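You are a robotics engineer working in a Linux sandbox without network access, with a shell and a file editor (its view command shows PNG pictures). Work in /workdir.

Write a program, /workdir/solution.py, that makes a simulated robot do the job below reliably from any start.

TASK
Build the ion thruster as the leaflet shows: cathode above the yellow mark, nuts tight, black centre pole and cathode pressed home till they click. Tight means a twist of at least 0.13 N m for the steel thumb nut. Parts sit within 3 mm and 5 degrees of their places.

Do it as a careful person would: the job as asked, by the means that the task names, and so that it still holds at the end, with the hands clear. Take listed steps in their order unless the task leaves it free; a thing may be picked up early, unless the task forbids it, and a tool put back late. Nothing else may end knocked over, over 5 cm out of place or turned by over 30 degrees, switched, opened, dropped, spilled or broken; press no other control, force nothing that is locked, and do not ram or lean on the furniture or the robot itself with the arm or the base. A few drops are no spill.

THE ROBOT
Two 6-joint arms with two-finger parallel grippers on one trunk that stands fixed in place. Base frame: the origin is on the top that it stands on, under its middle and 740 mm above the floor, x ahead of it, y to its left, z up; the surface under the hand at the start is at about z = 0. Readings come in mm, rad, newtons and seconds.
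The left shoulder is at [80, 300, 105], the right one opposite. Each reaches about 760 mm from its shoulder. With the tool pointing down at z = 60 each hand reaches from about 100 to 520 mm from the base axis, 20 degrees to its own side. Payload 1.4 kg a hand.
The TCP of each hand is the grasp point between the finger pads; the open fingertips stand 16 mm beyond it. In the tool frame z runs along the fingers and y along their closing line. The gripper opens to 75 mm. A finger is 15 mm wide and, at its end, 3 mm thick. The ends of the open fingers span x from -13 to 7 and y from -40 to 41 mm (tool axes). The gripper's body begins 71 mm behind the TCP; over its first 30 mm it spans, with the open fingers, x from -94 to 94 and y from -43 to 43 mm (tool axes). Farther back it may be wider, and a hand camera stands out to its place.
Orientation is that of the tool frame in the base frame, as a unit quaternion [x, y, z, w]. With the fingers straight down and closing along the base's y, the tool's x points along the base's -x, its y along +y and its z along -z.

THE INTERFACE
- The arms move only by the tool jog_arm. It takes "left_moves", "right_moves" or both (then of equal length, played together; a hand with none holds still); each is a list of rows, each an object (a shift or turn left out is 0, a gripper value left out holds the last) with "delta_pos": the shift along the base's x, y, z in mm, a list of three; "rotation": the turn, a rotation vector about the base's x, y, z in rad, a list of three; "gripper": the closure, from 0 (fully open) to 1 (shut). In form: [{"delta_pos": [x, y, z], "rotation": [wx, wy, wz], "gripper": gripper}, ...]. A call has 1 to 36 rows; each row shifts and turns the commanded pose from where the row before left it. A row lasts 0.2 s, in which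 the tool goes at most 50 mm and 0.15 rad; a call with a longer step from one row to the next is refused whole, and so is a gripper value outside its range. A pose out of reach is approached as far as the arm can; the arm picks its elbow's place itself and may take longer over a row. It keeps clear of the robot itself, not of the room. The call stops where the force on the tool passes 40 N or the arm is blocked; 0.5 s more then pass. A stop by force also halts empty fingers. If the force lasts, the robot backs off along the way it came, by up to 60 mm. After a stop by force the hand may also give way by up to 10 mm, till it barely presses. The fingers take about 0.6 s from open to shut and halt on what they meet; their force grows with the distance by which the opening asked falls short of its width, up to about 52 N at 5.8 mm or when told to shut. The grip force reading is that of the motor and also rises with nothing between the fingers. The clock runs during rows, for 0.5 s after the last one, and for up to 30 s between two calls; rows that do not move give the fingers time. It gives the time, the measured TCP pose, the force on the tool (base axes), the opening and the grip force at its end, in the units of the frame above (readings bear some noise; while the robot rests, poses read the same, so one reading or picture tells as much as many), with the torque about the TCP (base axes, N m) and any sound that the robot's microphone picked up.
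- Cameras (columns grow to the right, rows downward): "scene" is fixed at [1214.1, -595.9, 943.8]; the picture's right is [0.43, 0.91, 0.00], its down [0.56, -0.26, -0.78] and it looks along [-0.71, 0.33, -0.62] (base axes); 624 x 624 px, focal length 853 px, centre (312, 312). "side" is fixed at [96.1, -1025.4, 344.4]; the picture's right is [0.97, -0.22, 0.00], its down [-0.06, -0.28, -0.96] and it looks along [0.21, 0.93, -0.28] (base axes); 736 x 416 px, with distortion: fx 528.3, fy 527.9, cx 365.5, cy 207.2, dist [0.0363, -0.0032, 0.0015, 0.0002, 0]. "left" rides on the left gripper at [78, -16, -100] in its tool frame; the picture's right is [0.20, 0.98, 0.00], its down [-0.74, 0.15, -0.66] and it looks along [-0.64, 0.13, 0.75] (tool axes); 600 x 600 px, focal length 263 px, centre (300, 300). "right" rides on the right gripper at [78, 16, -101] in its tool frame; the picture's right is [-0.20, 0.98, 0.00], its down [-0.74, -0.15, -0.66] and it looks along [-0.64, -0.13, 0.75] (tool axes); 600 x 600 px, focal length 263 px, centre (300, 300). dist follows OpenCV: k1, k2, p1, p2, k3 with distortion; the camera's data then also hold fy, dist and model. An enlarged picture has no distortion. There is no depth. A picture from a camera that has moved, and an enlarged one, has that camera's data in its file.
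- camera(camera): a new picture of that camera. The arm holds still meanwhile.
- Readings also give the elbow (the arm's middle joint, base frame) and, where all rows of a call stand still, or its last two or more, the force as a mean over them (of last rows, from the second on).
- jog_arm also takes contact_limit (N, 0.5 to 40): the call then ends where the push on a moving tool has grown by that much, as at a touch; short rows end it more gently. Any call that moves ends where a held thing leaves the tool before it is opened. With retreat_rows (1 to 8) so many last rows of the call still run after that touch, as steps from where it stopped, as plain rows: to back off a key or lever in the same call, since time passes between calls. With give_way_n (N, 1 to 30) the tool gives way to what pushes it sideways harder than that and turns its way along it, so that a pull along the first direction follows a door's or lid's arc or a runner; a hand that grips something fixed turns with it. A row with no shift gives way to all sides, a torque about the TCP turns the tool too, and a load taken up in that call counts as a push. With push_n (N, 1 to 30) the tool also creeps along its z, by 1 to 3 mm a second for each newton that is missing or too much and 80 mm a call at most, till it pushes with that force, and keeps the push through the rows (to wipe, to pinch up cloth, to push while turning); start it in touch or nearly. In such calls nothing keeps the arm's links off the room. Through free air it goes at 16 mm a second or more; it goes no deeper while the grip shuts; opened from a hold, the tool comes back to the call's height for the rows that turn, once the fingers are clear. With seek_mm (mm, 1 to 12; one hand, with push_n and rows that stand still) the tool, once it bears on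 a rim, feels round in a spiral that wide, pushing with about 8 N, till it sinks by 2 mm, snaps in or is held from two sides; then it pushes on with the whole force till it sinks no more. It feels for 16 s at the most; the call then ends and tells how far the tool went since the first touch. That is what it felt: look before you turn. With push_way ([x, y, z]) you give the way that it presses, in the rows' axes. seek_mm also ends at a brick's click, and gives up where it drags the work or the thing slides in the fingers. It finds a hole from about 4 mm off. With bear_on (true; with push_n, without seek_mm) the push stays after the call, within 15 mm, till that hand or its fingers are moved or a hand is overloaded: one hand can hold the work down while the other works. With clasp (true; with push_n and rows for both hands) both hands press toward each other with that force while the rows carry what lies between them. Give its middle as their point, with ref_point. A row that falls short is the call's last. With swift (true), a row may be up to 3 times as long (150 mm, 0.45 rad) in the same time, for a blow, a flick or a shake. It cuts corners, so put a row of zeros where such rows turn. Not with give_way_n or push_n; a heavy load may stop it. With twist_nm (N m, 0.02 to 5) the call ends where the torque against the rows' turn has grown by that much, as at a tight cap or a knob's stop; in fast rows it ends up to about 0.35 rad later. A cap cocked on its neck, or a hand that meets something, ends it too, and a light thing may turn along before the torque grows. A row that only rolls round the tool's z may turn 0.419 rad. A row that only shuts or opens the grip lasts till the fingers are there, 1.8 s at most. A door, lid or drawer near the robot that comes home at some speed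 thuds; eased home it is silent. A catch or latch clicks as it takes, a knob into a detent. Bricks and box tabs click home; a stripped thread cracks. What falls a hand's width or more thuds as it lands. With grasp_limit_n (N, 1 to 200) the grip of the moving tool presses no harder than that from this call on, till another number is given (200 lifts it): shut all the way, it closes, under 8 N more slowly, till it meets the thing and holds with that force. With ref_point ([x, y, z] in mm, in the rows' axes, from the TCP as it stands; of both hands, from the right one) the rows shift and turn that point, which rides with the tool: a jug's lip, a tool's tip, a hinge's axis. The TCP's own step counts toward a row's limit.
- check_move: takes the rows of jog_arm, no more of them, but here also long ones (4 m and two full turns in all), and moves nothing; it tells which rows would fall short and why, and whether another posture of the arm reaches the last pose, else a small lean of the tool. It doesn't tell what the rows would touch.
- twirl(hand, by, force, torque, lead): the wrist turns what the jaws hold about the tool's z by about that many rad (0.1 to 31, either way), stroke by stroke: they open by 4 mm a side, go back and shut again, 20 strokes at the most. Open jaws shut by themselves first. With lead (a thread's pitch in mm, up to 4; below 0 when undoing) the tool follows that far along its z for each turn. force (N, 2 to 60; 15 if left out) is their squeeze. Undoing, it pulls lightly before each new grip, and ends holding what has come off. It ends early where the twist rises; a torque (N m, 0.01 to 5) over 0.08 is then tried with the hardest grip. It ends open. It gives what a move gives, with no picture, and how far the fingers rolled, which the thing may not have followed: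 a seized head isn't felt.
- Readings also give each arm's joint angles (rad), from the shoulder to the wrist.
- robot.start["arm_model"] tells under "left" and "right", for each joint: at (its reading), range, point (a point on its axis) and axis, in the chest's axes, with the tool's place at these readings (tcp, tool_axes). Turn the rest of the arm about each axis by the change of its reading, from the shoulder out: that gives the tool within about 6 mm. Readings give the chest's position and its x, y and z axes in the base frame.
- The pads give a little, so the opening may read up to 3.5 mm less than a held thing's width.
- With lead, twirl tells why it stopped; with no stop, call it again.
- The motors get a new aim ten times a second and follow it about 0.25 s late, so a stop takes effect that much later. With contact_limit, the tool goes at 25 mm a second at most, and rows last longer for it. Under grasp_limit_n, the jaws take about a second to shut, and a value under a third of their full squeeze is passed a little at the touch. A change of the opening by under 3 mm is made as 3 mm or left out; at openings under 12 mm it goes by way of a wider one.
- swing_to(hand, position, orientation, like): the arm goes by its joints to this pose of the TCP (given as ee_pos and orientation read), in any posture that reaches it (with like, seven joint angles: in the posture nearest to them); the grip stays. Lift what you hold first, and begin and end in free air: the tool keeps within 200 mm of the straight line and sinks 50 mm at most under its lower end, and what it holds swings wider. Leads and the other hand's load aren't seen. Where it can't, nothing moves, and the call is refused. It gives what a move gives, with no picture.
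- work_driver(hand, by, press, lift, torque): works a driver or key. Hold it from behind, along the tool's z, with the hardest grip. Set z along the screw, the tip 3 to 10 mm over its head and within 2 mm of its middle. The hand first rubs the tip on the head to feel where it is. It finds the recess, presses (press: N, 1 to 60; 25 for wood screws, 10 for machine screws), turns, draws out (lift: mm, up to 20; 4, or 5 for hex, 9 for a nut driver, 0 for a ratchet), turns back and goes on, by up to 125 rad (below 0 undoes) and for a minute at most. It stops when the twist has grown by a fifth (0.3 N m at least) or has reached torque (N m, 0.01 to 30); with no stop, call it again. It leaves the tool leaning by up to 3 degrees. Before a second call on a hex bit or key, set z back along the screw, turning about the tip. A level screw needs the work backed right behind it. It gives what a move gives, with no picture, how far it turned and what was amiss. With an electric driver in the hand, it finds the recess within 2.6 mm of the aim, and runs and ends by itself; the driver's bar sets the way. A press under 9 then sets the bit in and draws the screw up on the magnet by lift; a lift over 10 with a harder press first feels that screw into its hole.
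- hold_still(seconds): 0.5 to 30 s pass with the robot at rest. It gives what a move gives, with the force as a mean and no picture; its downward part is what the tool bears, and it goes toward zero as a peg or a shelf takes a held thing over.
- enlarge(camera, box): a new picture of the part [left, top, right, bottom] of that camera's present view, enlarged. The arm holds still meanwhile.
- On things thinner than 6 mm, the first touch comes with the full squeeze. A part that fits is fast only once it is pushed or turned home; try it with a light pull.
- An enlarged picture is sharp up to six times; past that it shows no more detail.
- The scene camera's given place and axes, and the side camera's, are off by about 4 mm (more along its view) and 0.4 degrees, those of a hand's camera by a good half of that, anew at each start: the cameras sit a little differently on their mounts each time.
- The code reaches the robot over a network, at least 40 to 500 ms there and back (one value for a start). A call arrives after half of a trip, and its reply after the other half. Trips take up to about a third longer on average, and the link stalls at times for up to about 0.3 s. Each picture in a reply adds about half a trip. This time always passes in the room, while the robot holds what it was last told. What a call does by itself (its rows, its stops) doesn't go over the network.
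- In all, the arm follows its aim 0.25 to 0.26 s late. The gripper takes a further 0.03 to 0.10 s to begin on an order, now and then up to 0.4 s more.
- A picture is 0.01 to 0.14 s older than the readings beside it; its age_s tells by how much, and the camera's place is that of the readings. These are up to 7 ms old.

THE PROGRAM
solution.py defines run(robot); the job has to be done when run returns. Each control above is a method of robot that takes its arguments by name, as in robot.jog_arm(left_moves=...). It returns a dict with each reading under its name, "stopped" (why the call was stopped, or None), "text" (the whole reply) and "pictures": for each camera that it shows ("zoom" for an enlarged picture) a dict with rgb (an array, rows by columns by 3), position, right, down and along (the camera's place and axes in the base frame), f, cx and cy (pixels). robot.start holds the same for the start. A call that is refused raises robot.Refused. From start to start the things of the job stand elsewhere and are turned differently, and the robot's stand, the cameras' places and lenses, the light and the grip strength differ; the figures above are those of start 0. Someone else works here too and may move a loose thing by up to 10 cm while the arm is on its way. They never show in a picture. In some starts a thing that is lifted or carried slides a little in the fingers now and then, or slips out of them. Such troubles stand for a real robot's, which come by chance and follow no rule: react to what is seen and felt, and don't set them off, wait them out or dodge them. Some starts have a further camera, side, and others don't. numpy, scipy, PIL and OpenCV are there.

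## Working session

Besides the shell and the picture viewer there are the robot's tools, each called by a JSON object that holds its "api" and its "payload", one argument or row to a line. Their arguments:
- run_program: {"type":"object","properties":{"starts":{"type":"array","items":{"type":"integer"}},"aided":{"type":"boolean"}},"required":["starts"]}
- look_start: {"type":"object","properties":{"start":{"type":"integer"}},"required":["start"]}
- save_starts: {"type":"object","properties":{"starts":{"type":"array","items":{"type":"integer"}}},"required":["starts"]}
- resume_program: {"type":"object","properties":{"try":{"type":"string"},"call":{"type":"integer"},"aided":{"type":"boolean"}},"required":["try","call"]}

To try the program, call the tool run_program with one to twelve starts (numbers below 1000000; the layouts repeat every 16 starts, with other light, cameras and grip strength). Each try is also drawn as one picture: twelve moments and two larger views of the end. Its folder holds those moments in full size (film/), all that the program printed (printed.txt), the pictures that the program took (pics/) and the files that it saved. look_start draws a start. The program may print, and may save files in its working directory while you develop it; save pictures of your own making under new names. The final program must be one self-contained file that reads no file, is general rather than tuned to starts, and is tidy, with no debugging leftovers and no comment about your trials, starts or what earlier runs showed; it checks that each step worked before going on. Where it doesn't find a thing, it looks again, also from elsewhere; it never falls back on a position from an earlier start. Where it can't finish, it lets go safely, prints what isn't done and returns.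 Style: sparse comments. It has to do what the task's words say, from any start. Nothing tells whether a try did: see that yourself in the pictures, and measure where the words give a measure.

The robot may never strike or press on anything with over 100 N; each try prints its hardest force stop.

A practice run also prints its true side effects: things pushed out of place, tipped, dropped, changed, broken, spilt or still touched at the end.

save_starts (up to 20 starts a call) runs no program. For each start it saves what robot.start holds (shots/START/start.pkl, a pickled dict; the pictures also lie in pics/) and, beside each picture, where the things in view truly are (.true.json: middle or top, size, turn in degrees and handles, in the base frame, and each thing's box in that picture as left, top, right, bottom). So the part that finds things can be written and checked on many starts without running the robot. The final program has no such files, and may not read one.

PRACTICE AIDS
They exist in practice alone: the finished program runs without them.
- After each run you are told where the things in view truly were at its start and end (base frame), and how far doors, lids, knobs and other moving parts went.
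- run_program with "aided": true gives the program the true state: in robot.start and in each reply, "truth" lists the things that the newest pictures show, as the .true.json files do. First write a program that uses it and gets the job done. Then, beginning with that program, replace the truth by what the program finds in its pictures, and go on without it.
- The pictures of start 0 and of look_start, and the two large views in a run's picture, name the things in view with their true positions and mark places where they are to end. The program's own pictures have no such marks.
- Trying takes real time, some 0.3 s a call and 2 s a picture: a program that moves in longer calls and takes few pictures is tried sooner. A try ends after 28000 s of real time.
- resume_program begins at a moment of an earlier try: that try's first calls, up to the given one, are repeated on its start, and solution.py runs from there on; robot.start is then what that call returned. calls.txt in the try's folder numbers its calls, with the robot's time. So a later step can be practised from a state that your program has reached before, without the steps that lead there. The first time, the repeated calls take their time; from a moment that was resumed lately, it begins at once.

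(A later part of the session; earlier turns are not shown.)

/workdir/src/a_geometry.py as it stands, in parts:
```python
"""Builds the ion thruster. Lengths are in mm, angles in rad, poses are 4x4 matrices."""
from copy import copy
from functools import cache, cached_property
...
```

```bash
cd /workdir && cat src/h_building.py
```

```text
# ---------------------------------------------------------------- handling

PARKED = (-55, 220)  # degrees toward the other arm, and radius
ROUND = ((30, 280), (0, 300), (25, 150), (60, 220), (-20, 200), PARKED)
OVER, RELAY = STUD_TOP + 9, 0.7


class Seat:
    """Where a part belongs, on the fixture or on the part of the kind on.

    Above that, the part's foot enters at mouth, is let go at drop and stays at proud till it is pressed or turned home.
    """

    def __init__(self, kind, place, mouth, drop=0.0, proud=0.0, on=None):
        self.kind, self.local, self.on = kind, shift(*place), on
        self.mouth, self.drop, self.proud = mouth, drop, proud
        self.part, self.clicked = None, False

    def pose(self, world):
        return world.origin() @ next((p.pose for p in world.built if p.kind is self.on), np.eye(4)) @ self.local

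    def site(self, world):
        pose = shift(0, 0, self.drop) @ self.pose(world)
        return Site(world, self.kind, pose, max(OVER - pose[2, 3], self.mouth - self.drop + 9), (4.0,),
                    fussy=0.15 if self.kind is CATHODE else 1.0)


class Handler:
    """Finds, takes and sets down loose parts."""

    def __init__(self, robot):
        self.world, self.refused = World(), robot.Refused
        self.arms = [Arm(robot, side, self.world.belief) for side in ("right", "left")]

    def travel(self, arm, q):
        for other in self.arms:
            if other is not arm and abs(other.q[0] + other.outward * PARKED[0] * DEG) > 0.3:
                self.park(other)
        self.cross(arm, q)

    def cross(self, arm, q):
        load = arm.held and Body(arm.held.shape, arm.hold)
        if not arm.follow(route(self.world, arm, q, load)):
            raise Trouble("the arm was stopped on its way")

    def lookout(self, arm, azimuth, radius):
        postures = overhead(arm, -arm.outward * azimuth * DEG, radius, 165, np.arange(0, 30, 3) * DEG)
        return postures[np.argmax(arm.margin(postures) > 0.08)]

    def park(self, arm):
        self.cross(arm, self.lookout(arm, *PARKED))

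    def sight(self, arm):
        """Measures how the arm is off against the thruster, if that is in view."""
        P = self.world.thruster().points
        view = arm.view(P)
        return view.mean() > 0.5 and self.world.sight_thruster(arm.zoom(P[view], 10))

    def take_bearings(self, arm):
        """Finds the thruster with this arm's camera and learns from three sights of it how the arm is off."""
        world, sights = self.world, 0
        middle = world.thruster().middle
        for q in viewpoints(world, arm, middle, 140) if world.anchored else [self.lookout(arm, *place) for place in ROUND]:
            self.travel(arm, q)
            if sights:
                sights += self.sight(arm)
            elif world.anchored:
                sights += world.find_thruster(arm.zoom(middle[None], 100 + 0.15 * norm(middle - arm.tool[:3, 3])))
            else:
                sights += world.find_thruster(arm.picture())
            if sights == 3:
                break
        return sights > 0

    def survey(self):
        for arm in self.arms:
            self.park(arm)
            calibrate(arm)
        for arm in [arm for arm in self.arms if not self.take_bearings(arm)]:
            self.take_bearings(arm)
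        if not self.world.anchored:
            raise Trouble("the fixture was not found")
        for arm in self.arms[::-1]:
            for place in sorted(ROUND, reverse=True):
                self.travel(arm, self.lookout(arm, *place))
                self.sight(arm)
                self.world.scan(arm.picture())
        self.world.find_furniture()
        self.world.clues[CATHODE] += [p.middle for p in self.world.spare(HOLDER)]
        for kind in KINDS:
            self.search(kind, 5)

    def search(self, kind, patience):
        """Looks for the missing parts of a kind where the chance to see one is best, given where none has shown so far."""
        world = self.world
        if world.lacking(kind) <= 0:
            return
        spots = vector(*np.meshgrid(np.arange(0, 700, 20), np.arange(-900, 900, 20)), OVER).reshape(-1, 3)
        spots[:, 2] = world.floor(spots) + min(kind.width, kind.shape.hi[2]) / 2
        near = [(p, 1) for p in world.clues[kind]] + [(b.middle, 0.1) for b in world.trays + [world.thruster()]]
        chance = sum(weight * (1 + (norm((spots - p)[:, :2], axis=1) / 80) ** 2) ** -1.5 for p, weight in near)
        views = [(arm, self.lookout(arm, *place)) for arm in self.arms for place in product(range(-100, 101, 20), range(150, 400, 80))]
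        views = [(arm, q) for arm, q in views if clearance(arm, q[None], OPENING, world.easels + MOUNTS) > 9]
        odds = np.array([arm.view(spots, q, world.things()) * (1.9 - norm(spots - arm.lens.eye, axis=1) / 250).clip(0, 0.85)
                         for arm, q in views])
        for _ in range(patience):
            best = np.argmax(odds @ chance)
            (arm, q), here, odds[best] = views[best], odds[best].copy(), 0
            self.travel(arm, q)
            arm.open(OPENING)
            self.sight(arm)
            world.scan(arm.picture())
            while world.lacking(kind) > 0 and (here * chance).max() > 0.15 * (odds * chance).max():
                middle = spots[np.argmax(here * chance)]
                tile = (np.abs(spots - middle) < [85, 85, 7]).all(1) & (here > 0)
                pic = arm.zoom(spots[tile], kind.shape.radius + 10)
                world.adopt(pic, kind, tumbled_guesses(pic, kind, middle[2], 12))
                chance[tile] *= 1 - here[tile]
                here[tile] = 0
            if world.lacking(kind) <= 0:
                world.clues[kind].clear()
                return

    def locate(self, kind):
        """The loose parts of that kind, the nearest to the thruster first."""
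        world = self.world
        self.search(kind, 3 if world.spare(kind) else 10)
        if not world.spare(kind):
            raise Trouble(f"no {kind.name} was found")
        return sorted(world.spare(kind), key=lambda p: (p.score <= FAIR, norm(p.middle - world.origin()[:3, 3])))

    def site(self, part):
        world = self.world
        rest = world.rested(part)[0]
        on_top = part.middle[2] > DECK and np.abs(apply(inv(world.origin()), part.middle)[:2]).max() < 60
        rise = max(RISE, OVER - part.points[:, 2].min()) if on_top else RISE
        return Site(world, part.kind, rest if part.pose[2, 3] < rest[2, 3] + 4 else part.pose, rise, without=[part])

    def rests(self, part, upright):
        """Sites on the bare bench at which a part may be set down to be gripped anew."""
        world, kind = self.world, part.kind
        room = 75 if kind is PLATE else 55
        taker, giver = (min(self.arms, key=lambda a: norm(a.base[:3, 3] - p)) for p in (part.middle, world.origin()[:3, 3]))
        spots = sorted(world.map.bare(room - 5), key=lambda s: sum((norm(a.base[:3, 3] - s) - 300) ** 2 for a in (taker, giver)))
        chosen, obstacles = [], world.things(part) + MOUNTS
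        for s in spots:
            if len(chosen) < 4 and s[0] > 140 and all(norm(s - c) > 50 for c in chosen):
                chosen += [s] * all(b.clearance(s[None], 80) > room for b in obstacles)
        headings = np.arange(0, 360, 360 if upright and kind is not PLATE else 45) * DEG
        turns = yaw(headings) @ pitch(0.0 if upright else 92 * DEG) @ shift(*-kind.shape.middle)
        return [Site(world, kind, shift(s[0], s[1], -lowest(T, kind.shape.corners)) @ T, without=[part]) for T in turns for s in chosen]

    def relays(self, part, goal):
        """Where a part may be put, taken again and carried on to, with the cost of that. A tumbled one is stood up in stages."""
        if part.upright or part.kind in (PLATE, CATHODE):
            return [(rest, rest, goal, RELAY) for rest in self.rests(part, part.kind is not CATHODE)]
        standing, lying = self.rests(part, True), self.rests(part, False)
        return ([(rest.tipped(), rest, goal, RELAY) for rest in standing]
                + [(rest.tipped(), rest, then.tipped(), 3 * RELAY) for rest, then in zip(lying, cycle(standing))])

    def plan(self, part, goal):
        """The best way to take the part to the goal, or to a rest from where it gets there more safely."""
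        start, grips = self.site(part), grips_of(part.kind)
        best, target = serve(self.arms, grips, [start, goal]), goal
        limit = best.cost if best else np.inf
        taking = limit > 1.3 and serve(self.arms, grips, [start])
        for put, take, onward, toll in self.relays(part, goal) if taking else ():
            second = serve(self.arms, grips, [take, onward], limit - toll - taking.cost)
            first = second and serve(self.arms, grips, [start, put], limit - toll - second.cost)
            if first:
                best, target, limit = first, put, first.cost + second.cost + toll
        return best and Option(limit, arm=best.arm, above=best.stance.above, part=part, goal=target)

    def descend(self, arm, stance):
        """Brings the open hand to above the stance."""
        if np.abs(lifted(arm, stance.above, self.world.safe_height()) - arm.q).max() > 0.08:
            self.travel(arm, stance.above)
        arm.open(stance.gap)
        if not arm.follow(between([arm.q, stance.above])[1:]):
            raise Trouble("the arm was stopped on its way down")

    def grasp(self, arm, part, grip, stance):
        world = self.world
        part.pose = stance.pose
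        self.descend(arm, stance)
        if not (world.inspect(arm, part, 2.5) or world.inspect(arm, part, 8)):
            raise Lost(part, "is not where it was")
        if clearance(arm, arm.joints(shift(0, 0, 3) @ part.pose @ grip)[None], stance.gap, world.things(part)) < -3:
            raise Trouble(f"the {part.kind.name} has moved")
        arm.move(shift(0, 0, RISE - 5) @ part.pose @ grip, shift(0, 0, 7) @ part.pose @ grip, contact_limit=12)
        if not world.inspect(arm, part, 1.5):
            raise Trouble(f"the {part.kind.name} is not between the fingers")
        arm.move(part.pose @ grip, contact_limit=12)
        arm.shut()
        if not -4.5 < arm.gap - part.kind.span(grip) < 3:
            raise Lost(part, "was not gripped")
        world.loose.remove(part)
        hold = inv(arm.tool) @ part.pose
        arm.held, arm.hold = part, shift(0, -(hold @ grip)[1, 3], 0) @ hold
        arm.move(shift(0, 0, RISE) @ arm.tool)

    def stance(self, arm, site):
        grip = inv(arm.hold)
        bounds = site.bounds(arm, grip[None])[0] + 0.2 * np.abs(arm.joints(site.poses @ grip)[:, 5] - arm.q[5]).clip(0, 1)
        stance = site.stance(arm, grip, bounds)
        if not stance:
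            raise Trouble(f"the {site.kind.name} can't be put there as it is held")
        return stance

    def bring(self, arm, site_of):
        """Carries the held part to above a site and measures how it sits in the fingers."""
        stance = self.stance(arm, site_of())
        for _ in range(2):
            self.travel(arm, stance.above)
            self.sight(arm)
            for doubt in (3.0, 8.0):
                if self.world.check_hold(arm, arm.zoom(apply(arm.tool @ arm.hold, arm.held.shape.points), 3 * doubt + 5), doubt):
                    break
            stance, first = self.stance(arm, site_of()), stance
            if np.abs(stance.above - first.above).max() < 0.15:
                break
        return stance

    def let_go(self, arm, gap, rise=RISE):
        arm.open(gap)
        arm.move(shift(0, 0, rise) @ arm.tool)

    def set_down(self, arm, site):
        part, stance = arm.held, self.bring(arm, lambda: site)
        arm.follow(between([arm.q, stance.above])[1:])
        arm.move(shift(0, 0, 8) @ stance.tool, contact_limit=12)
        arm.move(shift(0, 0, -3) @ stance.tool, step=2, within=5, contact_limit=6)
        part.pose = stance.pose
        self.world.loose.append(part)
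        self.let_go(arm, stance.gap)

    def put_aside(self, arm):
        part = arm.held
        sites = self.rests(part, part.kind is not CATHODE) + self.rests(part, part.upright) + [self.site(part)]
        site = next((s for limit in (1.0, np.inf) for s in sites if serve([arm], inv(arm.hold)[None], [s], limit)), None)
        if not site:
            raise Trouble(f"there is no place to put the {part.kind.name} down")
        self.set_down(arm, site)

    def fetch(self, seat):
        """Returns the arm that now holds a part for the seat."""
        world = self.world
        for _ in range(8):
            goal, parts = seat.site(world), self.locate(seat.kind)
            plan = next(filter(None, (self.plan(part, goal) for part in parts)), None)
            if not plan:
                raise Lost(parts[0], "can't be reached")
            arm, part = plan.arm, plan.part
            reared = lifted(arm, plan.above, world.safe_height())[1] < -0.7  # there the arm is known least well
            self.travel(arm, next(viewpoints(world, arm, part.middle), plan.above) if reared else plan.above)
            world.scan(arm.picture())
            way = part in world.loose and serve([arm], grips_of(part.kind), [self.site(part), plan.goal])
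            if way:
                self.grasp(arm, part, way.grip, way.stance)
                if plan.goal is goal:
                    return arm
                self.set_down(arm, plan.goal)
        raise Trouble(f"the {seat.kind.name} could not be taken")


# ---------------------------------------------------------------- assembly

SEATS = [Seat(SMALL_COIL, (0, 0, DECK), 44),
         Seat(CHANNEL, (0, 0, DECK), 40),
         Seat(RING, (0, 0, 4), 44, 36.5, on=CHANNEL),
         Seat(POLE, (0, 0, POST_TOP), 8, 1.5, 1.5),
         *(Seat(LARGE_COIL, (*p, DECK), 44) for p in POSTS),
         Seat(PLATE, (0, 0, POST_TOP), 18),
         *(Seat(NUT, (*p, PLATE_TOP), 14, 5, 4.5) for p in POSTS),
         Seat(CATHODE, (BORE_X, 0, 8), 16, 2, 1.5, on=PLATE)]
TIGHT, TWIST = 0.13, 0.2


class Fitting:
    """Puts the part that an arm holds into its seat."""

    def __init__(self, world, arm, seat, stance):
        self.world, self.arm, self.seat, self.part = world, arm, seat, arm.held
        self.spin = frame((inv(seat.pose(world)) @ stance.pose)[:3, :3])

    def tool(self, height):
        return self.seat.pose(self.world) @ shift(0, 0, height) @ self.spin @ inv(self.arm.hold)

    @property
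    def miss(self):
        return offset(inv(self.seat.pose(self.world) @ self.spin) @ self.arm.tool @ self.arm.hold)

    def look(self):
        arm = self.arm
        P = apply(arm.tool @ arm.hold, self.part.shape.points)
        pic = arm.zoom(np.vstack([P, P - 10 * UP]), 25)
        return self.world.sight_thruster(pic) & self.world.check_hold(arm, pic, 1.0)

    def line_up(self):
        """The joints stick in small moves, so each correction is made on a way down."""
        for patience in range(5):
            self.arm.move(self.tool(self.seat.mouth + 9), self.tool(self.seat.mouth + 2.5), contact_limit=12)
            if self.look() and norm(self.miss[:2]) < 0.7 + 0.1 * patience and norm(self.miss[3:]) < 1.2 * DEG:
                return

    def sink(self, height, step):
        """Tells whether the part got below that height; the soft arm lags, so it aims lower."""
        for lead in (2.5, 7):
            if self.miss[2] > height:
                self.arm.move(self.tool(height - lead), step=step, within=np.inf, contact_limit=8)
        return self.miss[2] <= height

    def insert(self):
        seat = self.seat
        for _ in range(3):
            self.line_up()
            if not self.sink(seat.mouth - 4, 2):
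                self.arm.jog([{}] * 2, push_n=6, push_way=[0, 0, -1], seek_mm=4)
            if self.miss[2] <= seat.mouth - 4 and self.sink(seat.drop + 2, 5):
                return
        raise Trouble(f"the {seat.kind.name} does not go in")


def longest_run(good):
    """The indices of the longest stretch of a ring of flags that are all set."""
    ring = np.roll(np.arange(len(good)), -np.argmin(good))
    return max((run[1:] for run in np.split(ring, np.nonzero(~good[ring])[0][1:])), key=len)


class Wrench:
    """The arm and grip that turn a nut farthest in one stroke."""
    GAP, HEIGHT = NUT.width + 8, 2.0

    def __init__(self, world, arms, seat):
        self.world, self.seat = world, seat
        site = Site(world, NUT, seat.pose(world) @ shift(0, 0, self.HEIGHT), 25, (4.0,), [seat.part])
        choices = [(arm, grip, abs(lean)) for arm in arms for grip, lean in zip(grips_of(NUT), LEANS) if abs(lean) < 50 * DEG]
        postures = [arm.joints(site.poses @ grip) for arm, grip, _ in choices]
        reached = [choice[0].margin(q) > 0.07 for choice, q in zip(choices, postures)]

        def cost(i, good):
            return 24 / max(len(longest_run(good)) - 1, 0.01) + choices[i][2]

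        def exact(i, limit):
            arm, grip, _ = choices[i]
            good = np.array([ok and clearance(arm, q[None], self.GAP, site.obstacles) > 1.5 for ok, q in zip(reached[i], postures[i])])
            run = longest_run(good)
            entry = site.stance(arm, grip, np.where(np.isin(np.arange(len(good)), run), site.bounds(arm, grip[None])[0], np.inf))
            return entry and Option(cost(i, good), arm=arm, grip=grip, run=run, entry=entry)

        best = cheapest(np.array([cost(i, good) for i, good in enumerate(reached)]), exact, 10)
        if not best:
            raise Trouble("a nut can't be turned")
        self.arm, self.grip, self.entry = best.arm, best.grip, best.entry
        self.end = best.run[0] * SPIN
        self.start = self.end + (len(best.run) - 1) * SPIN

    def turn_of(self, tool):
        middle = (self.start + self.end) / 2
        return middle + heading((inv(self.seat.pose(self.world) @ yaw(middle)) @ tool @ inv(self.grip))[:, 0])

    def swing(self, to, sink=0.0, **options):
        """Turns the hand about the stud; tells how far it went."""
        start = self.turn_of(self.arm.tool)
        share = np.linspace(0, 1, 2 + int(abs(to - start) / 0.28))[1:]
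        turns = shift(0, 0, self.HEIGHT - sink * share) @ yaw(start + (to - start) * share)
        self.arm.move(*(self.seat.pose(self.world) @ turns @ self.grip), **options)
        return start - self.turn_of(self.arm.tool)

    def stroke(self, length=np.inf, swift=True):
        """Turns the nut on; tells how far, and whether the twist rose."""
        arm = self.arm
        end = max(self.end, self.start - length)
        self.swing(self.start, swift=True)
        arm.shut()
        if abs(arm.gap - NUT.width + 1) > 3:
            raise Trouble("the nut is not between the fingers")
        turned = self.swing(end, 1.2, within=np.inf, twist_nm=TWIST, swift=swift)
        hard = "torque grew" in (arm.reply["stopped"] or "") or arm.twist > TIGHT + 0.05
        arm.open(self.GAP)
        return turned, hard


class Builder(Handler):
    def examine(self, arm, seat, proud):
        """Makes sure that the part shows in its seat and tells whether about so much above it; in doubt, it looks from elsewhere."""
        world, part, least = self.world, seat.part, np.inf
        for q in [None, *islice(viewpoints(world, arm, seat.pose(world)[:3, 3]), 2)]:
            if q is not None:
                self.travel(arm, q)
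            pic = arm.zoom(Body(part.shape, seat.pose(world)).points, 30)
            world.sight_thruster(pic)
            body = Body(part.shape, seat.pose(world) @ shift(0, 0, proud))
            found = fit(pic, body, spread([0.5, 0.5, 2], 0.5), world.blockers(arm, part))
            off = offset(inv(seat.pose(world)) @ found.pose)
            least = min(least, off[2] if found.score > 0.5 else np.inf)
            if least < proud + 2.5:
                part.pose = inv(world.origin()) @ body.pose
                if seat.kind in (CHANNEL, PLATE):
                    part.pose = part.pose @ shift(*off[:2], 0) @ yaw(off[5])
                return True
        if least > seat.proud + 2.5:
            world.built.remove(part)
            seat.part = None
            raise Lost(Part(part.kind, seat.pose(world)), "is not in its place")
        return False

    def mount(self, seat):
        world = self.world
        arm = self.fetch(seat)
        part = arm.held
        try:
            stance = self.bring(arm, lambda: seat.site(world))
            arm.follow(between([arm.q, stance.above])[1:])
            arm.heard.clear()
            Fitting(world, arm, seat, stance).insert()
            self.let_go(arm, stance.gap)
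        except Lost:
            if norm((part.pose - seat.pose(world))[:2, 3]) > 8:
                raise
            self.let_go(arm, seat.kind.width + 8)
        part.pose = inv(world.origin()) @ seat.pose(world) @ shift(0, 0, seat.proud)
        seat.part, seat.clicked = part, "snap" in arm.heard
        world.built.append(part)
        self.examine(arm, seat, seat.proud)

    def press(self, seat):
        world, kind = self.world, seat.kind
        site = Site(world, kind, seat.pose(world) @ shift(0, 0, seat.proud), 22, (-kind.width / 2,), [seat.part], 1.0)
        way = serve(self.arms, pokes_at(kind), [site])
        if not way:
            raise Trouble(f"the {kind.name} can't be reached from above")
        arm, poke = way.arm, inv(site.poses[0]) @ way.stance.tool
        self.descend(arm, way.stance)
        for height in (12, 3):
            self.sight(arm)
            arm.move(seat.pose(world) @ shift(0, 0, seat.proud + height) @ poke, contact_limit=10)
        arm.heard.clear()
        for force in (14, 23, 30):
            arm.jog([{}] * 8, push_n=force, push_way=[0, 0, -1])
            seat.clicked |= "snap" in arm.heard
            if seat.clicked:
                break
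        arm.move(shift(0, 0, 22) @ way.stance.tool)
        arm.open(kind.width + 14)
        if not (self.examine(arm, seat, 0) and seat.clicked):
            raise Trouble(f"the {kind.name} did not click home")

    def tighten(self, seat):
        wrench = Wrench(self.world, self.arms, seat)
        arm, entry = wrench.arm, wrench.entry
        self.descend(arm, entry)
        self.sight(arm)
        arm.move(shift(0, 0, 10) @ entry.tool, entry.tool, contact_limit=10)
        total, tight = 0.0, False
        with suppress(Trouble):
            while not tight and total < 8 * 2 * np.pi:
                turned, hard = wrench.stroke()
                total += max(turned, 1.0)
                tight = hard and wrench.stroke(0.8, False)[1]
        arm.open(wrench.GAP)
        wrench.swing(wrench.turn_of(entry.tool), swift=True)
        arm.move(shift(0, 0, 25) @ entry.tool)
        seat.part.pose = seat.local
        if not (self.examine(arm, seat, 0) and tight):
            raise Trouble("the nut is not tight")

    def install(self, seat):
        if not seat.part:
            self.mount(seat)
        if seat.kind in (POLE, CATHODE):
            self.press(seat)
        if seat.kind is NUT:
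            self.tighten(seat)

    def recover(self):
        """Frees the hands after a step that went wrong."""
        for arm in self.arms:
            if arm.squeezing and not arm.held:
                arm.open(arm.gap + 8)
            arm.rise(self.world.safe_height())
            if arm.held:
                self.put_aside(arm)

    def withdraw(self):
        self.recover()
        for arm in self.arms:
            self.park(arm)

    def persist(self, step, *args):
        """Tells whether the step worked within a few attempts."""
        for attempt in range(7):
            try:
                if attempt:
                    self.recover()
                step(*args)
                return True
            except (Trouble, self.refused) as trouble:
                print(f"Trouble: {trouble}")
                if isinstance(trouble, Lost):
                    self.world.forget(trouble.part)
        return False


def run(robot):
    builder, seats = Builder(robot), list(SEATS)
    if builder.persist(builder.survey):
        while seats and builder.persist(builder.install, seats[0]):
            del seats[0]
    left = [f"fit the {seat.kind.name}" for seat in seats]
    if not builder.persist(builder.withdraw):
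        left.append("clear the hands")
    print("Not done: " + ", ".join(left) if left else "The thruster is built.")
```

```bash
cd /workdir && sed -i 's/^from copy import copy$/from contextlib import suppress\nfrom copy import copy/' src/a_geometry.py && cat src/f_world.py src/g_planning.py
```

```text
# ---------------------------------------------------------------- what is known of the room

NOISE = spread([0.15, 0.15, 0.2], 0.08)
SURE, FAIR, LIKELY = 0.75, 0.7, 0.6  # shares of a part's edges that the picture bears out
STANDING = spread([3, 3, 2], [0.5, 0.5, 4])
LYING = spread(4, [9, 9, 1])
EASEL = Shape([Hull([(x, y, z) for x in (-215, 215) for y, z in ((-102, 0), (-102, 10), (-25, 270), (100, 270), (100, 0))])], grid=40)
MOUNTS = [Body(Shape([Cylinder(52, 0, 110), Cylinder(35, 0, 900)], grid=40), np.eye(4)),
          *(Body(Shape([Cylinder(48, 0, 160), box(-38, 38, -102, 102, 0, 8)], grid=40), shift(60, y, 0)) for y in (300, -300))]


class World:
    def __init__(self):
        self.belief, self.map = Belief(), BenchMap()
        self.built, self.loose = [], []  # built parts are in the fixture's frame
        self.trays, self.easels, self.anchored = [], [], False
        self.clues = {kind: [] for kind in KINDS}  # where parts went missing

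    def origin(self, x=None):
        x = self.belief.x if x is None else x
        return shift(x[..., -3], x[..., -2], 0) @ yaw(x[..., -1])

    def thruster(self, *without):
        return Body(Group([Body(FIXTURE, np.eye(4)), *(p for p in self.built if p not in without)]), self.origin())

    def things(self, *without):
        return [p for p in self.loose if p not in without] + [self.thruster(*without)] * self.anchored + self.easels

    def floor(self, spots):
        """The height of the bench, a tray or the thruster beneath the spots."""
        tops = [(t.pose, 122, TRAY_FLOOR) for t in self.trays] + [(self.origin(), (83, 68), 12), (self.origin(), 49, DECK)]
        tops += [(self.origin(), p.shape.hi[0], PLATE_TOP) for p in self.built if p.kind in (CHANNEL, PLATE)]
        return np.max([z * (np.abs(apply(inv(T), spots)[..., :2]) < size).all(-1) * (spots[..., 2] > z - 5) for T, size, z in tops], 0)

    def safe_height(self):
        return 20 + max([STUD_TOP] + [p.points[:, 2].max() for p in self.built])

    def blockers(self, arm, *without):
        load = [Body(arm.held.shape, arm.tool @ arm.hold)] if arm.held and arm.held not in without else []
        return self.things(*without) + load

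    def measure(self, pic, body, pose_of, free, blockers, least):
        """Fits the body in the picture and learns from a good fit how the arm is off."""
        arm = pic.arm

        def seen(x):
            return inv(arm.tool_at(pic.q, x) @ arm.mount) @ pose_of(x)

        found = fit(arm.posed(pic), body, 2 * (self.belief.doubt(seen) + free) + spread(1, 0.4), blockers)
        if found.score >= least:
            relative = inv(pic.pose) @ found.pose
            self.belief.update(seen, relative, found.info, free + NOISE)
            found.pose = arm.posed(pic).pose @ relative
        return found

    def sight_thruster(self, pic):
        others = [b for b in self.blockers(pic.arm) if not isinstance(b.shape, Group)]
        return self.measure(pic, self.thruster(), self.origin, 0, others, 0.5).score >= 0.5

    def find_thruster(self, pic):
        """Looks for the thruster with an arm, or a thruster, that may be far from where it is believed."""
        arm, shape = pic.arm, self.thruster().shape
        fits = [fit(arm.posed(pic), Body(shape, T), spread(5, 2.5)) for T in fixture_guesses(pic)]
        for nod, twist in product((-5, 0, 5), (-4, 0, 4)) if self.anchored else ():
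            T = pic.tool @ pitch(nod * DEG) @ yaw(twist * DEG) @ inv(pic.tool) @ self.origin()
            fits.append(fit(pic, Body(shape, T), spread(10, 2.5), tries=2))
        best = max(fits, key=lambda f: f.score * (f.count > 200), default=None)
        if not best or best.score < 0.6 or best.count <= 200:
            return False
        if not self.anchored or norm((best.pose - self.origin())[:2, 3]) > 70:
            self.belief.fade(np.arange(-3, 0), 0, np.array([100, 100, 0.5]))
            self.belief.x[-3:] = *best.pose[:2, 3], heading(best.pose[:, 0])
        self.belief.update(lambda x: inv(arm.tool_at(pic.q, x) @ arm.mount) @ self.origin(x), inv(pic.pose) @ best.pose, best.info,
                           spread(2, 0.5))
        self.anchored = True
        return self.sight_thruster(pic)

    def check_hold(self, arm, pic, doubt):
        """Measures how the held part sits in the fingers, between which it may slide and swing."""
        cov = carried(spread([doubt, 0.4, doubt], [0.6, doubt, 0.3 * doubt]), shift(0, 0, -PAD) @ arm.hold)
        found = fit(pic, Body(arm.held.shape, arm.posed(pic).tool @ arm.hold), cov, self.things())
        if found.score >= 0.5:
            arm.hold = inv(pic.tool) @ found.pose
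        return found.score >= 0.5

    def spare(self, kind):
        return [p for p in self.loose if p.kind is kind]

    def lacking(self, kind):
        return kind.count - sum(p.kind is kind for p in self.built) - sum(p.score > FAIR for p in self.spare(kind))

    def forget(self, part):
        self.clues[part.kind].append(part.middle)
        self.loose = [p for p in self.loose if p is not part]

    def twinned(self, part):
        return any(p is not part and p.kind is part.kind and norm(p.middle - part.middle) < 12 for p in self.loose)

    def clashes(self, part, depth):
        P = part.points
        return self.twinned(part) or any(b.clearance(P, 0) < -depth for b in self.things(part) + MOUNTS)

    def match(self, pic, part, pose, cov, tries=1):
        """The part's fit near the pose; it scores nothing where too little of the part shows or its colours are wrong."""
        blockers = self.blockers(pic.arm, part)
        found = fit(pic, Body(part.shape, pose), carried(cov, shift(*-part.shape.middle)), blockers, tries)
        there = Part(part.kind, found.pose)
        if found.score < 0.3 or found.count < 0.45 * len(visible_edges(pic, there, (), False)[0]) or not looks_right(pic, there, blockers):
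            found.score = 0.0
        return found

    def rested(self, part):
        """The nearest pose in which the part rests on the bench or a tray, and how freely it may differ from that."""
        if part.upright:
            return shift(*part.pose[:2, 3], self.floor(part.middle)) @ yaw(heading(part.pose[:, 0])), spread([30, 30, 0.5], [0.4, 0.4, 30])
        low = min(apply(part.pose, part.shape.corners), key=lambda p: p[2])
        return shift(0, 0, self.floor(low) - low[2]) @ part.pose, carried(spread([30, 30, 0.7], 30), frame(part.pose[:3, :3]))

    def close_match(self, pic, part, pose, doubt):
        if pose[2, 2] > 0.9:
            erect = shift(*apply(pose, part.shape.middle)) @ yaw(heading(pose[:, 0])) @ shift(*-part.shape.middle)
            found = self.match(pic, part, erect, spread(doubt, [1, 1, 4]), 3)
        else:
            found = self.match(pic, part, pose, spread(doubt, [5, 5, 1]), 3)
        return found if found.score > SURE else max(found, self.match(pic, part, pose, spread(doubt, 8), 3), key=lambda f: f.score)

    def inspect(self, arm, part, doubt=4.0):
        """Measures a loose part in an enlarged picture; tells whether it is there and, if it is new, which way round."""
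        pic, kind, new = arm.zoom(part.points, 3 * doubt + 5), part.kind, part not in self.loose
        found = self.close_match(pic, part, part.pose, doubt)
        if new and kind in (CHANNEL, POLE, NUT, CATHODE):
            other, found = sorted((found, self.close_match(pic, part, found.pose @ kind.flip, doubt)), key=lambda f: f.evidence)
            if other.evidence > 0.75 * found.evidence:
                return False
        if found.score < (LIKELY if found.pose[2, 2] > 0.9 else FAIR if new else 0.5):
            return False
        if kind.reversible and found.pose[2, 2] < -0.5:
            found = self.close_match(pic, part, found.pose @ kind.flip, 1.0)
        part.pose, part.range, part.score = found.pose, norm(part.middle - pic.eye), max(found.score, 0 if new else part.score)
        rest, free = self.rested(part)
        relative, off = inv(pic.pose) @ part.pose, offset(inv(rest) @ part.pose)
        if self.trays and part.range < 300 and norm(off[:3]) < 5 and norm(off[3:]) < 4 * DEG:
            self.belief.update(lambda x: inv(arm.tool_at(pic.q, x) @ arm.mount) @ rest, relative, found.info, free + NOISE)
            off = offset(inv(rest) @ arm.posed(pic).pose @ relative)
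            part.pose = rest @ nudge(np.linalg.solve(found.info + inv(free), found.info @ off))
        return True

    def recheck(self, pic):
        """Forgets the parts that should show in the picture and don't."""
        for part in list(self.loose):
            far = norm(part.middle - pic.eye)
            P, _ = visible_edges(pic, part, (), False)
            if far > min(330, 1.5 * part.range + 100) or pic.sees(apply(part.pose, P), self.blockers(pic.arm, part)).mean() < 0.8:
                continue
            found = self.match(pic, part, part.pose, STANDING if part.upright else LYING)
            if found.score > SURE:
                part.pose, part.range = found.pose, far
            if not (found.score > SURE or self.inspect(pic.arm, part)) or self.twinned(part):
                self.forget(part)
            pic.arm.posed(pic)

    def adopt(self, pic, kind, guesses):
        """Adds the guessed parts that the picture and then a close look bear out."""
        fresh = []
        for part in [Part(kind, T) for T in guesses]:
            if norm(part.middle - pic.eye) < 480 and not self.clashes(part, 7):
                found = self.match(pic, part, part.pose, STANDING if part.pose[2, 2] == 1 else LYING)
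                part.pose, part.score = found.pose, found.score
                fresh += [part] * int(found.score > (0.55 if part.upright else 0.42))
        for part in sorted(fresh, key=lambda p: -p.score)[:kind.count + 1]:
            if (part.score > SURE or self.lacking(kind) > 0) and not self.clashes(part, 7) and self.inspect(pic.arm, part):
                afloat = norm((part.pose - self.rested(part)[0])[:3, 3]) > 12 and self.thruster().clearance(part.points) > 4
                self.loose += [part] * (not afloat and not self.clashes(part, 3.5))
        pic.arm.posed(pic)

    def scan(self, pic):
        """Brings what is known of the loose parts up to date with the picture; of new ones, it finds those that stand."""
        plans = {}
        self.map.add(pic.arm.posed(pic))
        self.recheck(pic)
        for kind in KINDS:
            if kind.circles and (self.lacking(kind) or self.spare(kind)):
                self.adopt(pic, kind, standing_guesses(pic, plans, kind, self.floor))

    def find_furniture(self):
        middle = self.origin()[:3, 3]
        trays = [self.map.rectangle(colour, 250, 250, middle, 600) for colour in ("blue", "black")]
        self.trays = [Body(TRAY, T) for score, T in trays if score > 0.4]
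        score, T = self.map.rectangle("white", 420, 193, middle, 430)
        self.easels = [Body(EASEL, T @ yaw(np.pi * (apply(inv(T), middle)[1] > 0)))] if score > 0.1 else []
        self.loose = [p for p in self.loose if all(easel.clearance(p.middle[None]) > -3 for easel in self.easels) or p.score > SURE]


def calibrate(arm):
    """Finds from the fingers where the hand camera really sits."""
    info, pull = inv(spread(3, 0.2)), np.zeros(6)
    for gap in (45, OPENING):
        arm.open(gap)
        edges = finger_outline(arm.gap, arm.mount[:3, 3])
        pic = arm.zoom(apply(arm.tool, edges.outline(None)[0]), 4)
        pic.pose, pic.hand = arm.given_mount, []
        found = fit(pic, Body(edges, np.eye(4)), spread(2, 0.2))
        if found.score > LIKELY:
            info, pull = info + found.info, pull + found.info @ offset(found.pose)
    arm.mount = inv(nudge(np.linalg.solve(info, pull))) @ arm.given_mount


# ---------------------------------------------------------------- planning

SPIN = 10 * DEG
SPINS = yaw(np.arange(36) * SPIN)
LEANS = np.arange(-174, 181, 6) * DEG  # about the closing line; above 0 the camera's side goes down
TUCKED = np.array([-0.25, 1.5, 1.35, 0.0, 0.0])
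LINK_RADIUS, RISE, SLACK = 48.0, 30.0, 0.1


@cache
def hand_shape(gap):
    return Group([*gripper(np.eye(4), gap), Body(CAMERA, np.eye(4))])


def lowest(tools, points):
    return (tools[..., 2, :3] @ points.T).min(-1) + tools[..., 2, 3]


def between(stops, step=0.08):
    legs = [np.linspace(a, b, 2 + int(np.abs(b - a).max() / step))[1:] for a, b in zip(stops, stops[1:])]
    return np.vstack([stops[0], *legs])


def lifted(arm, q, height, load=None):
    """The postures, raised about the shoulder till the hand and its load are above the height."""
    q, points = np.array(q), hand_shape(OPENING).corners
    if load is not None:
        points = np.vstack([points, apply(load.pose, load.shape.corners)])
    for _ in range(4):
        tools = arm.tool_at(q)
        lever = norm(tools[..., :2, 3] - arm.base[:2, 3], axis=-1).clip(150)
        q[..., 1] -= (height - lowest(tools, points)).clip(0) / lever
    return q


def clearance(arm, postures, gap, obstacles):
    """How near the hand and the links come to the bench and the obstacles."""
    tools, least = arm.tool_at(postures), np.inf
    joints = linkage(postures)
    motor = joints[3] + 60 * (yaw(postures[:, 0]) @ pitch(postures[:, 1:4].sum(1) - np.pi))[:, :3, 0]
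    links = np.vstack([*np.linspace(joints[1], joints[2], 6), joints[3], motor])
    links = apply(arm.base, links)
    P = np.vstack([apply(T, hand_shape(gap).points) for T in tools])
    lo, hi = P.min(0) - 10, P.max(0) + 10
    for b in obstacles:
        if np.all((b.middle + b.shape.radius > lo) & (b.middle - b.shape.radius < hi)):
            least = min(least, b.clearance(P, 10))
        if b.shape.hi[2] > 200:
            least = min(least, b.clearance(links, 60) - LINK_RADIUS)
    return min(least, P[:, 2].min(), links[:, 2].min() - LINK_RADIUS)


class Option:
    def __init__(self, cost, **details):
        self.cost = cost
        self.__dict__.update(details)


def cheapest(bounds, exact, limit=np.inf):
    """The best of the options exact(i), of which none costs less than bounds[i]."""
    best = None
    for i in np.argsort(bounds):
        if bounds[i] >= limit - SLACK:
            break
        option = exact(i, limit)
        if option and option.cost < limit:
            best, limit = option, option.cost
    return best


class Site:
    """A pose at which a part is taken or put, by a straight way that is rise long.

    At a seat, fussy weighs the tool's slant, and the camera should look down on it.
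    """

    def __init__(self, world, kind, pose, rise=RISE, spares=(7.0, 3.5, 1.5), without=(), fussy=0.0):
        self.kind, self.rise, self.spares, self.fussy, self.height = kind, rise, spares, fussy, world.safe_height()
        self.poses = pose[None] if kind is PLATE else pose @ SPINS
        if kind.reversible and pose[2, 2] < 0.5:
            self.poses = np.vstack([self.poses, self.poses @ kind.flip])
        self.count, self.known, self.obstacles = len(self.poses), {}, world.things(*without) + world.trays + MOUNTS

    def tipped(self):
        """The same site on the bench, where the part may also be let go aslant, to settle by itself."""
        site, middle = copy(self), shift(*self.kind.shape.middle)
        poses = np.vstack([self.poses @ middle @ pitch(a * DEG) @ inv(middle) for a in (0, 9, -9, 18, -18)])
        site.poses = shift(0, 0, -lowest(poses, self.kind.shape.corners)) @ poses
        return site

    def bounds(self, arm, grips):
        """What the slant and the strain on the joints cost, for each grip and each spin of the part."""
        tools = self.poses @ grips[:, None]
        table = np.full(tools.shape[:2], np.inf)
        k, i = np.nonzero((lowest(tools, hand_shape(self.kind.width).corners) > 0.5) & (np.abs(tools[..., 2, 1]) < 0.7))
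        tools = tools[k, i]
        low, high = arm.joints(tools), arm.joints(shift(0, 0, self.rise) @ tools)
        room, slant = np.minimum(arm.margin(low), arm.margin(high)), angle(tools[:, :3, 2], -UP)
        cost = (1 - room / 0.16).clip(0) ** 2 + 0.15 * np.abs(low[:, 4]) + 0.06 * low[:, 5] ** 2
        cost += 0.15 * slant + self.fussy * (0.5 * slant + 2 * slant ** 2)
        cost += (self.fussy > 0) * ((self.poses[0, 2, 3] + 25 - (tools @ arm.mount)[:, 2, 3]) / 15).clip(0, 2)
        cost += 2 * angle(self.poses[i, :3, 2], self.poses[i % self.count, :3, 2])
        cost += 0.3 * (np.abs(grips[k, 2] @ [0, 0, PAD, 1] - self.kind.grips[0]) > 0.1)
        table[k, i] = np.where(room > 0.03, cost, np.inf)
        return table

    def approach(self, arm, tool):
        """The gap with the best room on the way to the tool's pose, what the lack of room costs, and the posture above."""
        way = arm.joints(shift(0, 0, np.linspace(0, self.rise, 2 + int(self.rise / 12))) @ tool)
        best = (None, np.inf, way[-1])
        for extra, spare in zip((0, 0.5, 1.3), self.spares):
            gap = self.kind.span(inv(self.poses[0]) @ tool) + 2 * spare
            room = clearance(arm, way[:1], gap, self.obstacles) if extra < best[1] else 0
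            if room < -6:
                break
            if room > 0.5:
                arc = between([way[-1], lifted(arm, way[-1], self.height)], 0.07)
                room = min(room, clearance(arm, np.vstack([way[1:], arc[1:]]), gap, self.obstacles))
            if room > 0.5 and extra + crowding(room) < best[1]:
                best = (gap, extra + crowding(room), way[-1])
        return best

    def stance(self, arm, grip, bounds, limit=np.inf):
        def exact(i, limit):
            tool = self.poses[i] @ grip
            key = arm.side, tool.tobytes()
                self.known[key] = self.approach(arm, tool)
            gap, cost, above = self.known[key]
            return Option(bounds[i] + cost, pose=self.poses[i % self.count], tool=tool, above=above, gap=gap)

        return cheapest(bounds, exact, limit)


def crowding(room):
    return max(0.0, 1 - room / 6) ** 2 * 2


@cache
def grips_of(kind):
    """The poses that the tool may have in the frame of a part that it holds, across it or by its ends."""
    sides = shift(BORE_X, 0, 0) @ yaw(np.array([90, -90]) * DEG) if kind is PLATE else np.eye(4)[None]
    ends = [shift(0, 0, kind.height / 2) @ roll(np.array([90, -90]) * DEG) @ shift(0, 0, 2)] * (kind is not PLATE)
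    return np.vstack([side @ shift(0, 0, z) @ pitch(-LEANS) for z in kind.grips for side in sides] + ends) @ DOWN @ shift(0, 0, -PAD)


def pokes_at(kind):
    """The same for a push on its top with the lower edge of the shut fingertips."""
    edge = 0.6 + 5 * np.sign(LEANS)
    return shift(0, 0, kind.height) @ pitch(-LEANS) @ DOWN @ shift(-edge, 0, -TIP)


def serve(arms, grips, sites, limit=np.inf):
    """The arm and grip that serve all the sites best, with a stance for each."""
    tables = [[site.bounds(arm, grips) for site in sites] for arm in arms]
    least = np.array([[t.min(1) for t in table] for table in tables])

    def exact(i, limit):
        (a, k), cost, stances = divmod(i, len(grips)), 0.0, []
        for n, site in enumerate(sites):
            stances.append(site.stance(arms[a], grips[k], tables[a][n][k], limit - cost - least[a, n + 1:, k].sum()))
            if not stances[-1]:
                return None
            cost += stances[-1].cost
        return Option(cost, arm=arms[a], grip=grips[k], stance=stances[0])

    return cheapest(least.sum(1).ravel(), exact, limit)


def route(world, arm, goal, load):
    """Postures from where the arm is to straight above the goal, over everything that stands on the bench."""
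    tucks = [np.r_[q[0], TUCKED] for q in (arm.q, goal)]
    for stops in ([arm.q, goal], [arm.q, *tucks, goal]):
        level = lifted(arm, between(stops), world.safe_height(), load)
        if clearance(arm, level[1:], OPENING, world.easels + MOUNTS) > min(8, clearance(arm, level[[0, -1]], OPENING, world.easels + MOUNTS) - 1):
            break
    return np.vstack([between([arm.q, level[0]])[1:], level[1:]])


def overhead(arm, azimuth, radius, height=150.0, lean=0.0):
    return arm.joints(arm.base @ yaw(azimuth) @ shift(radius, 0, height) @ pitch(-lean) @ DOWN)


def viewpoints(world, arm, spot, nearest=20):
    """Different postures from which the hand camera sees the spot, the nearest first."""
    local, used = apply(inv(arm.base), spot), []
    for back, aside, lean in product(range(nearest, 460, 60), (0, 0.35, -0.35), np.array([0, 10, 20, 30]) * DEG):
        q = overhead(arm, heading(local) + aside, max(150, norm(local[:2]) - back - 150 * np.tan(lean)), world.safe_height() + 30, lean)
        if (arm.margin(q) > 0.08 and all(np.abs(q - u).max() > 0.3 for u in used) and arm.view(spot[None], q).all()
                and clearance(arm, q[None], OPENING, world.easels + MOUNTS) > 9):
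            used.append(q)
            yield q
```

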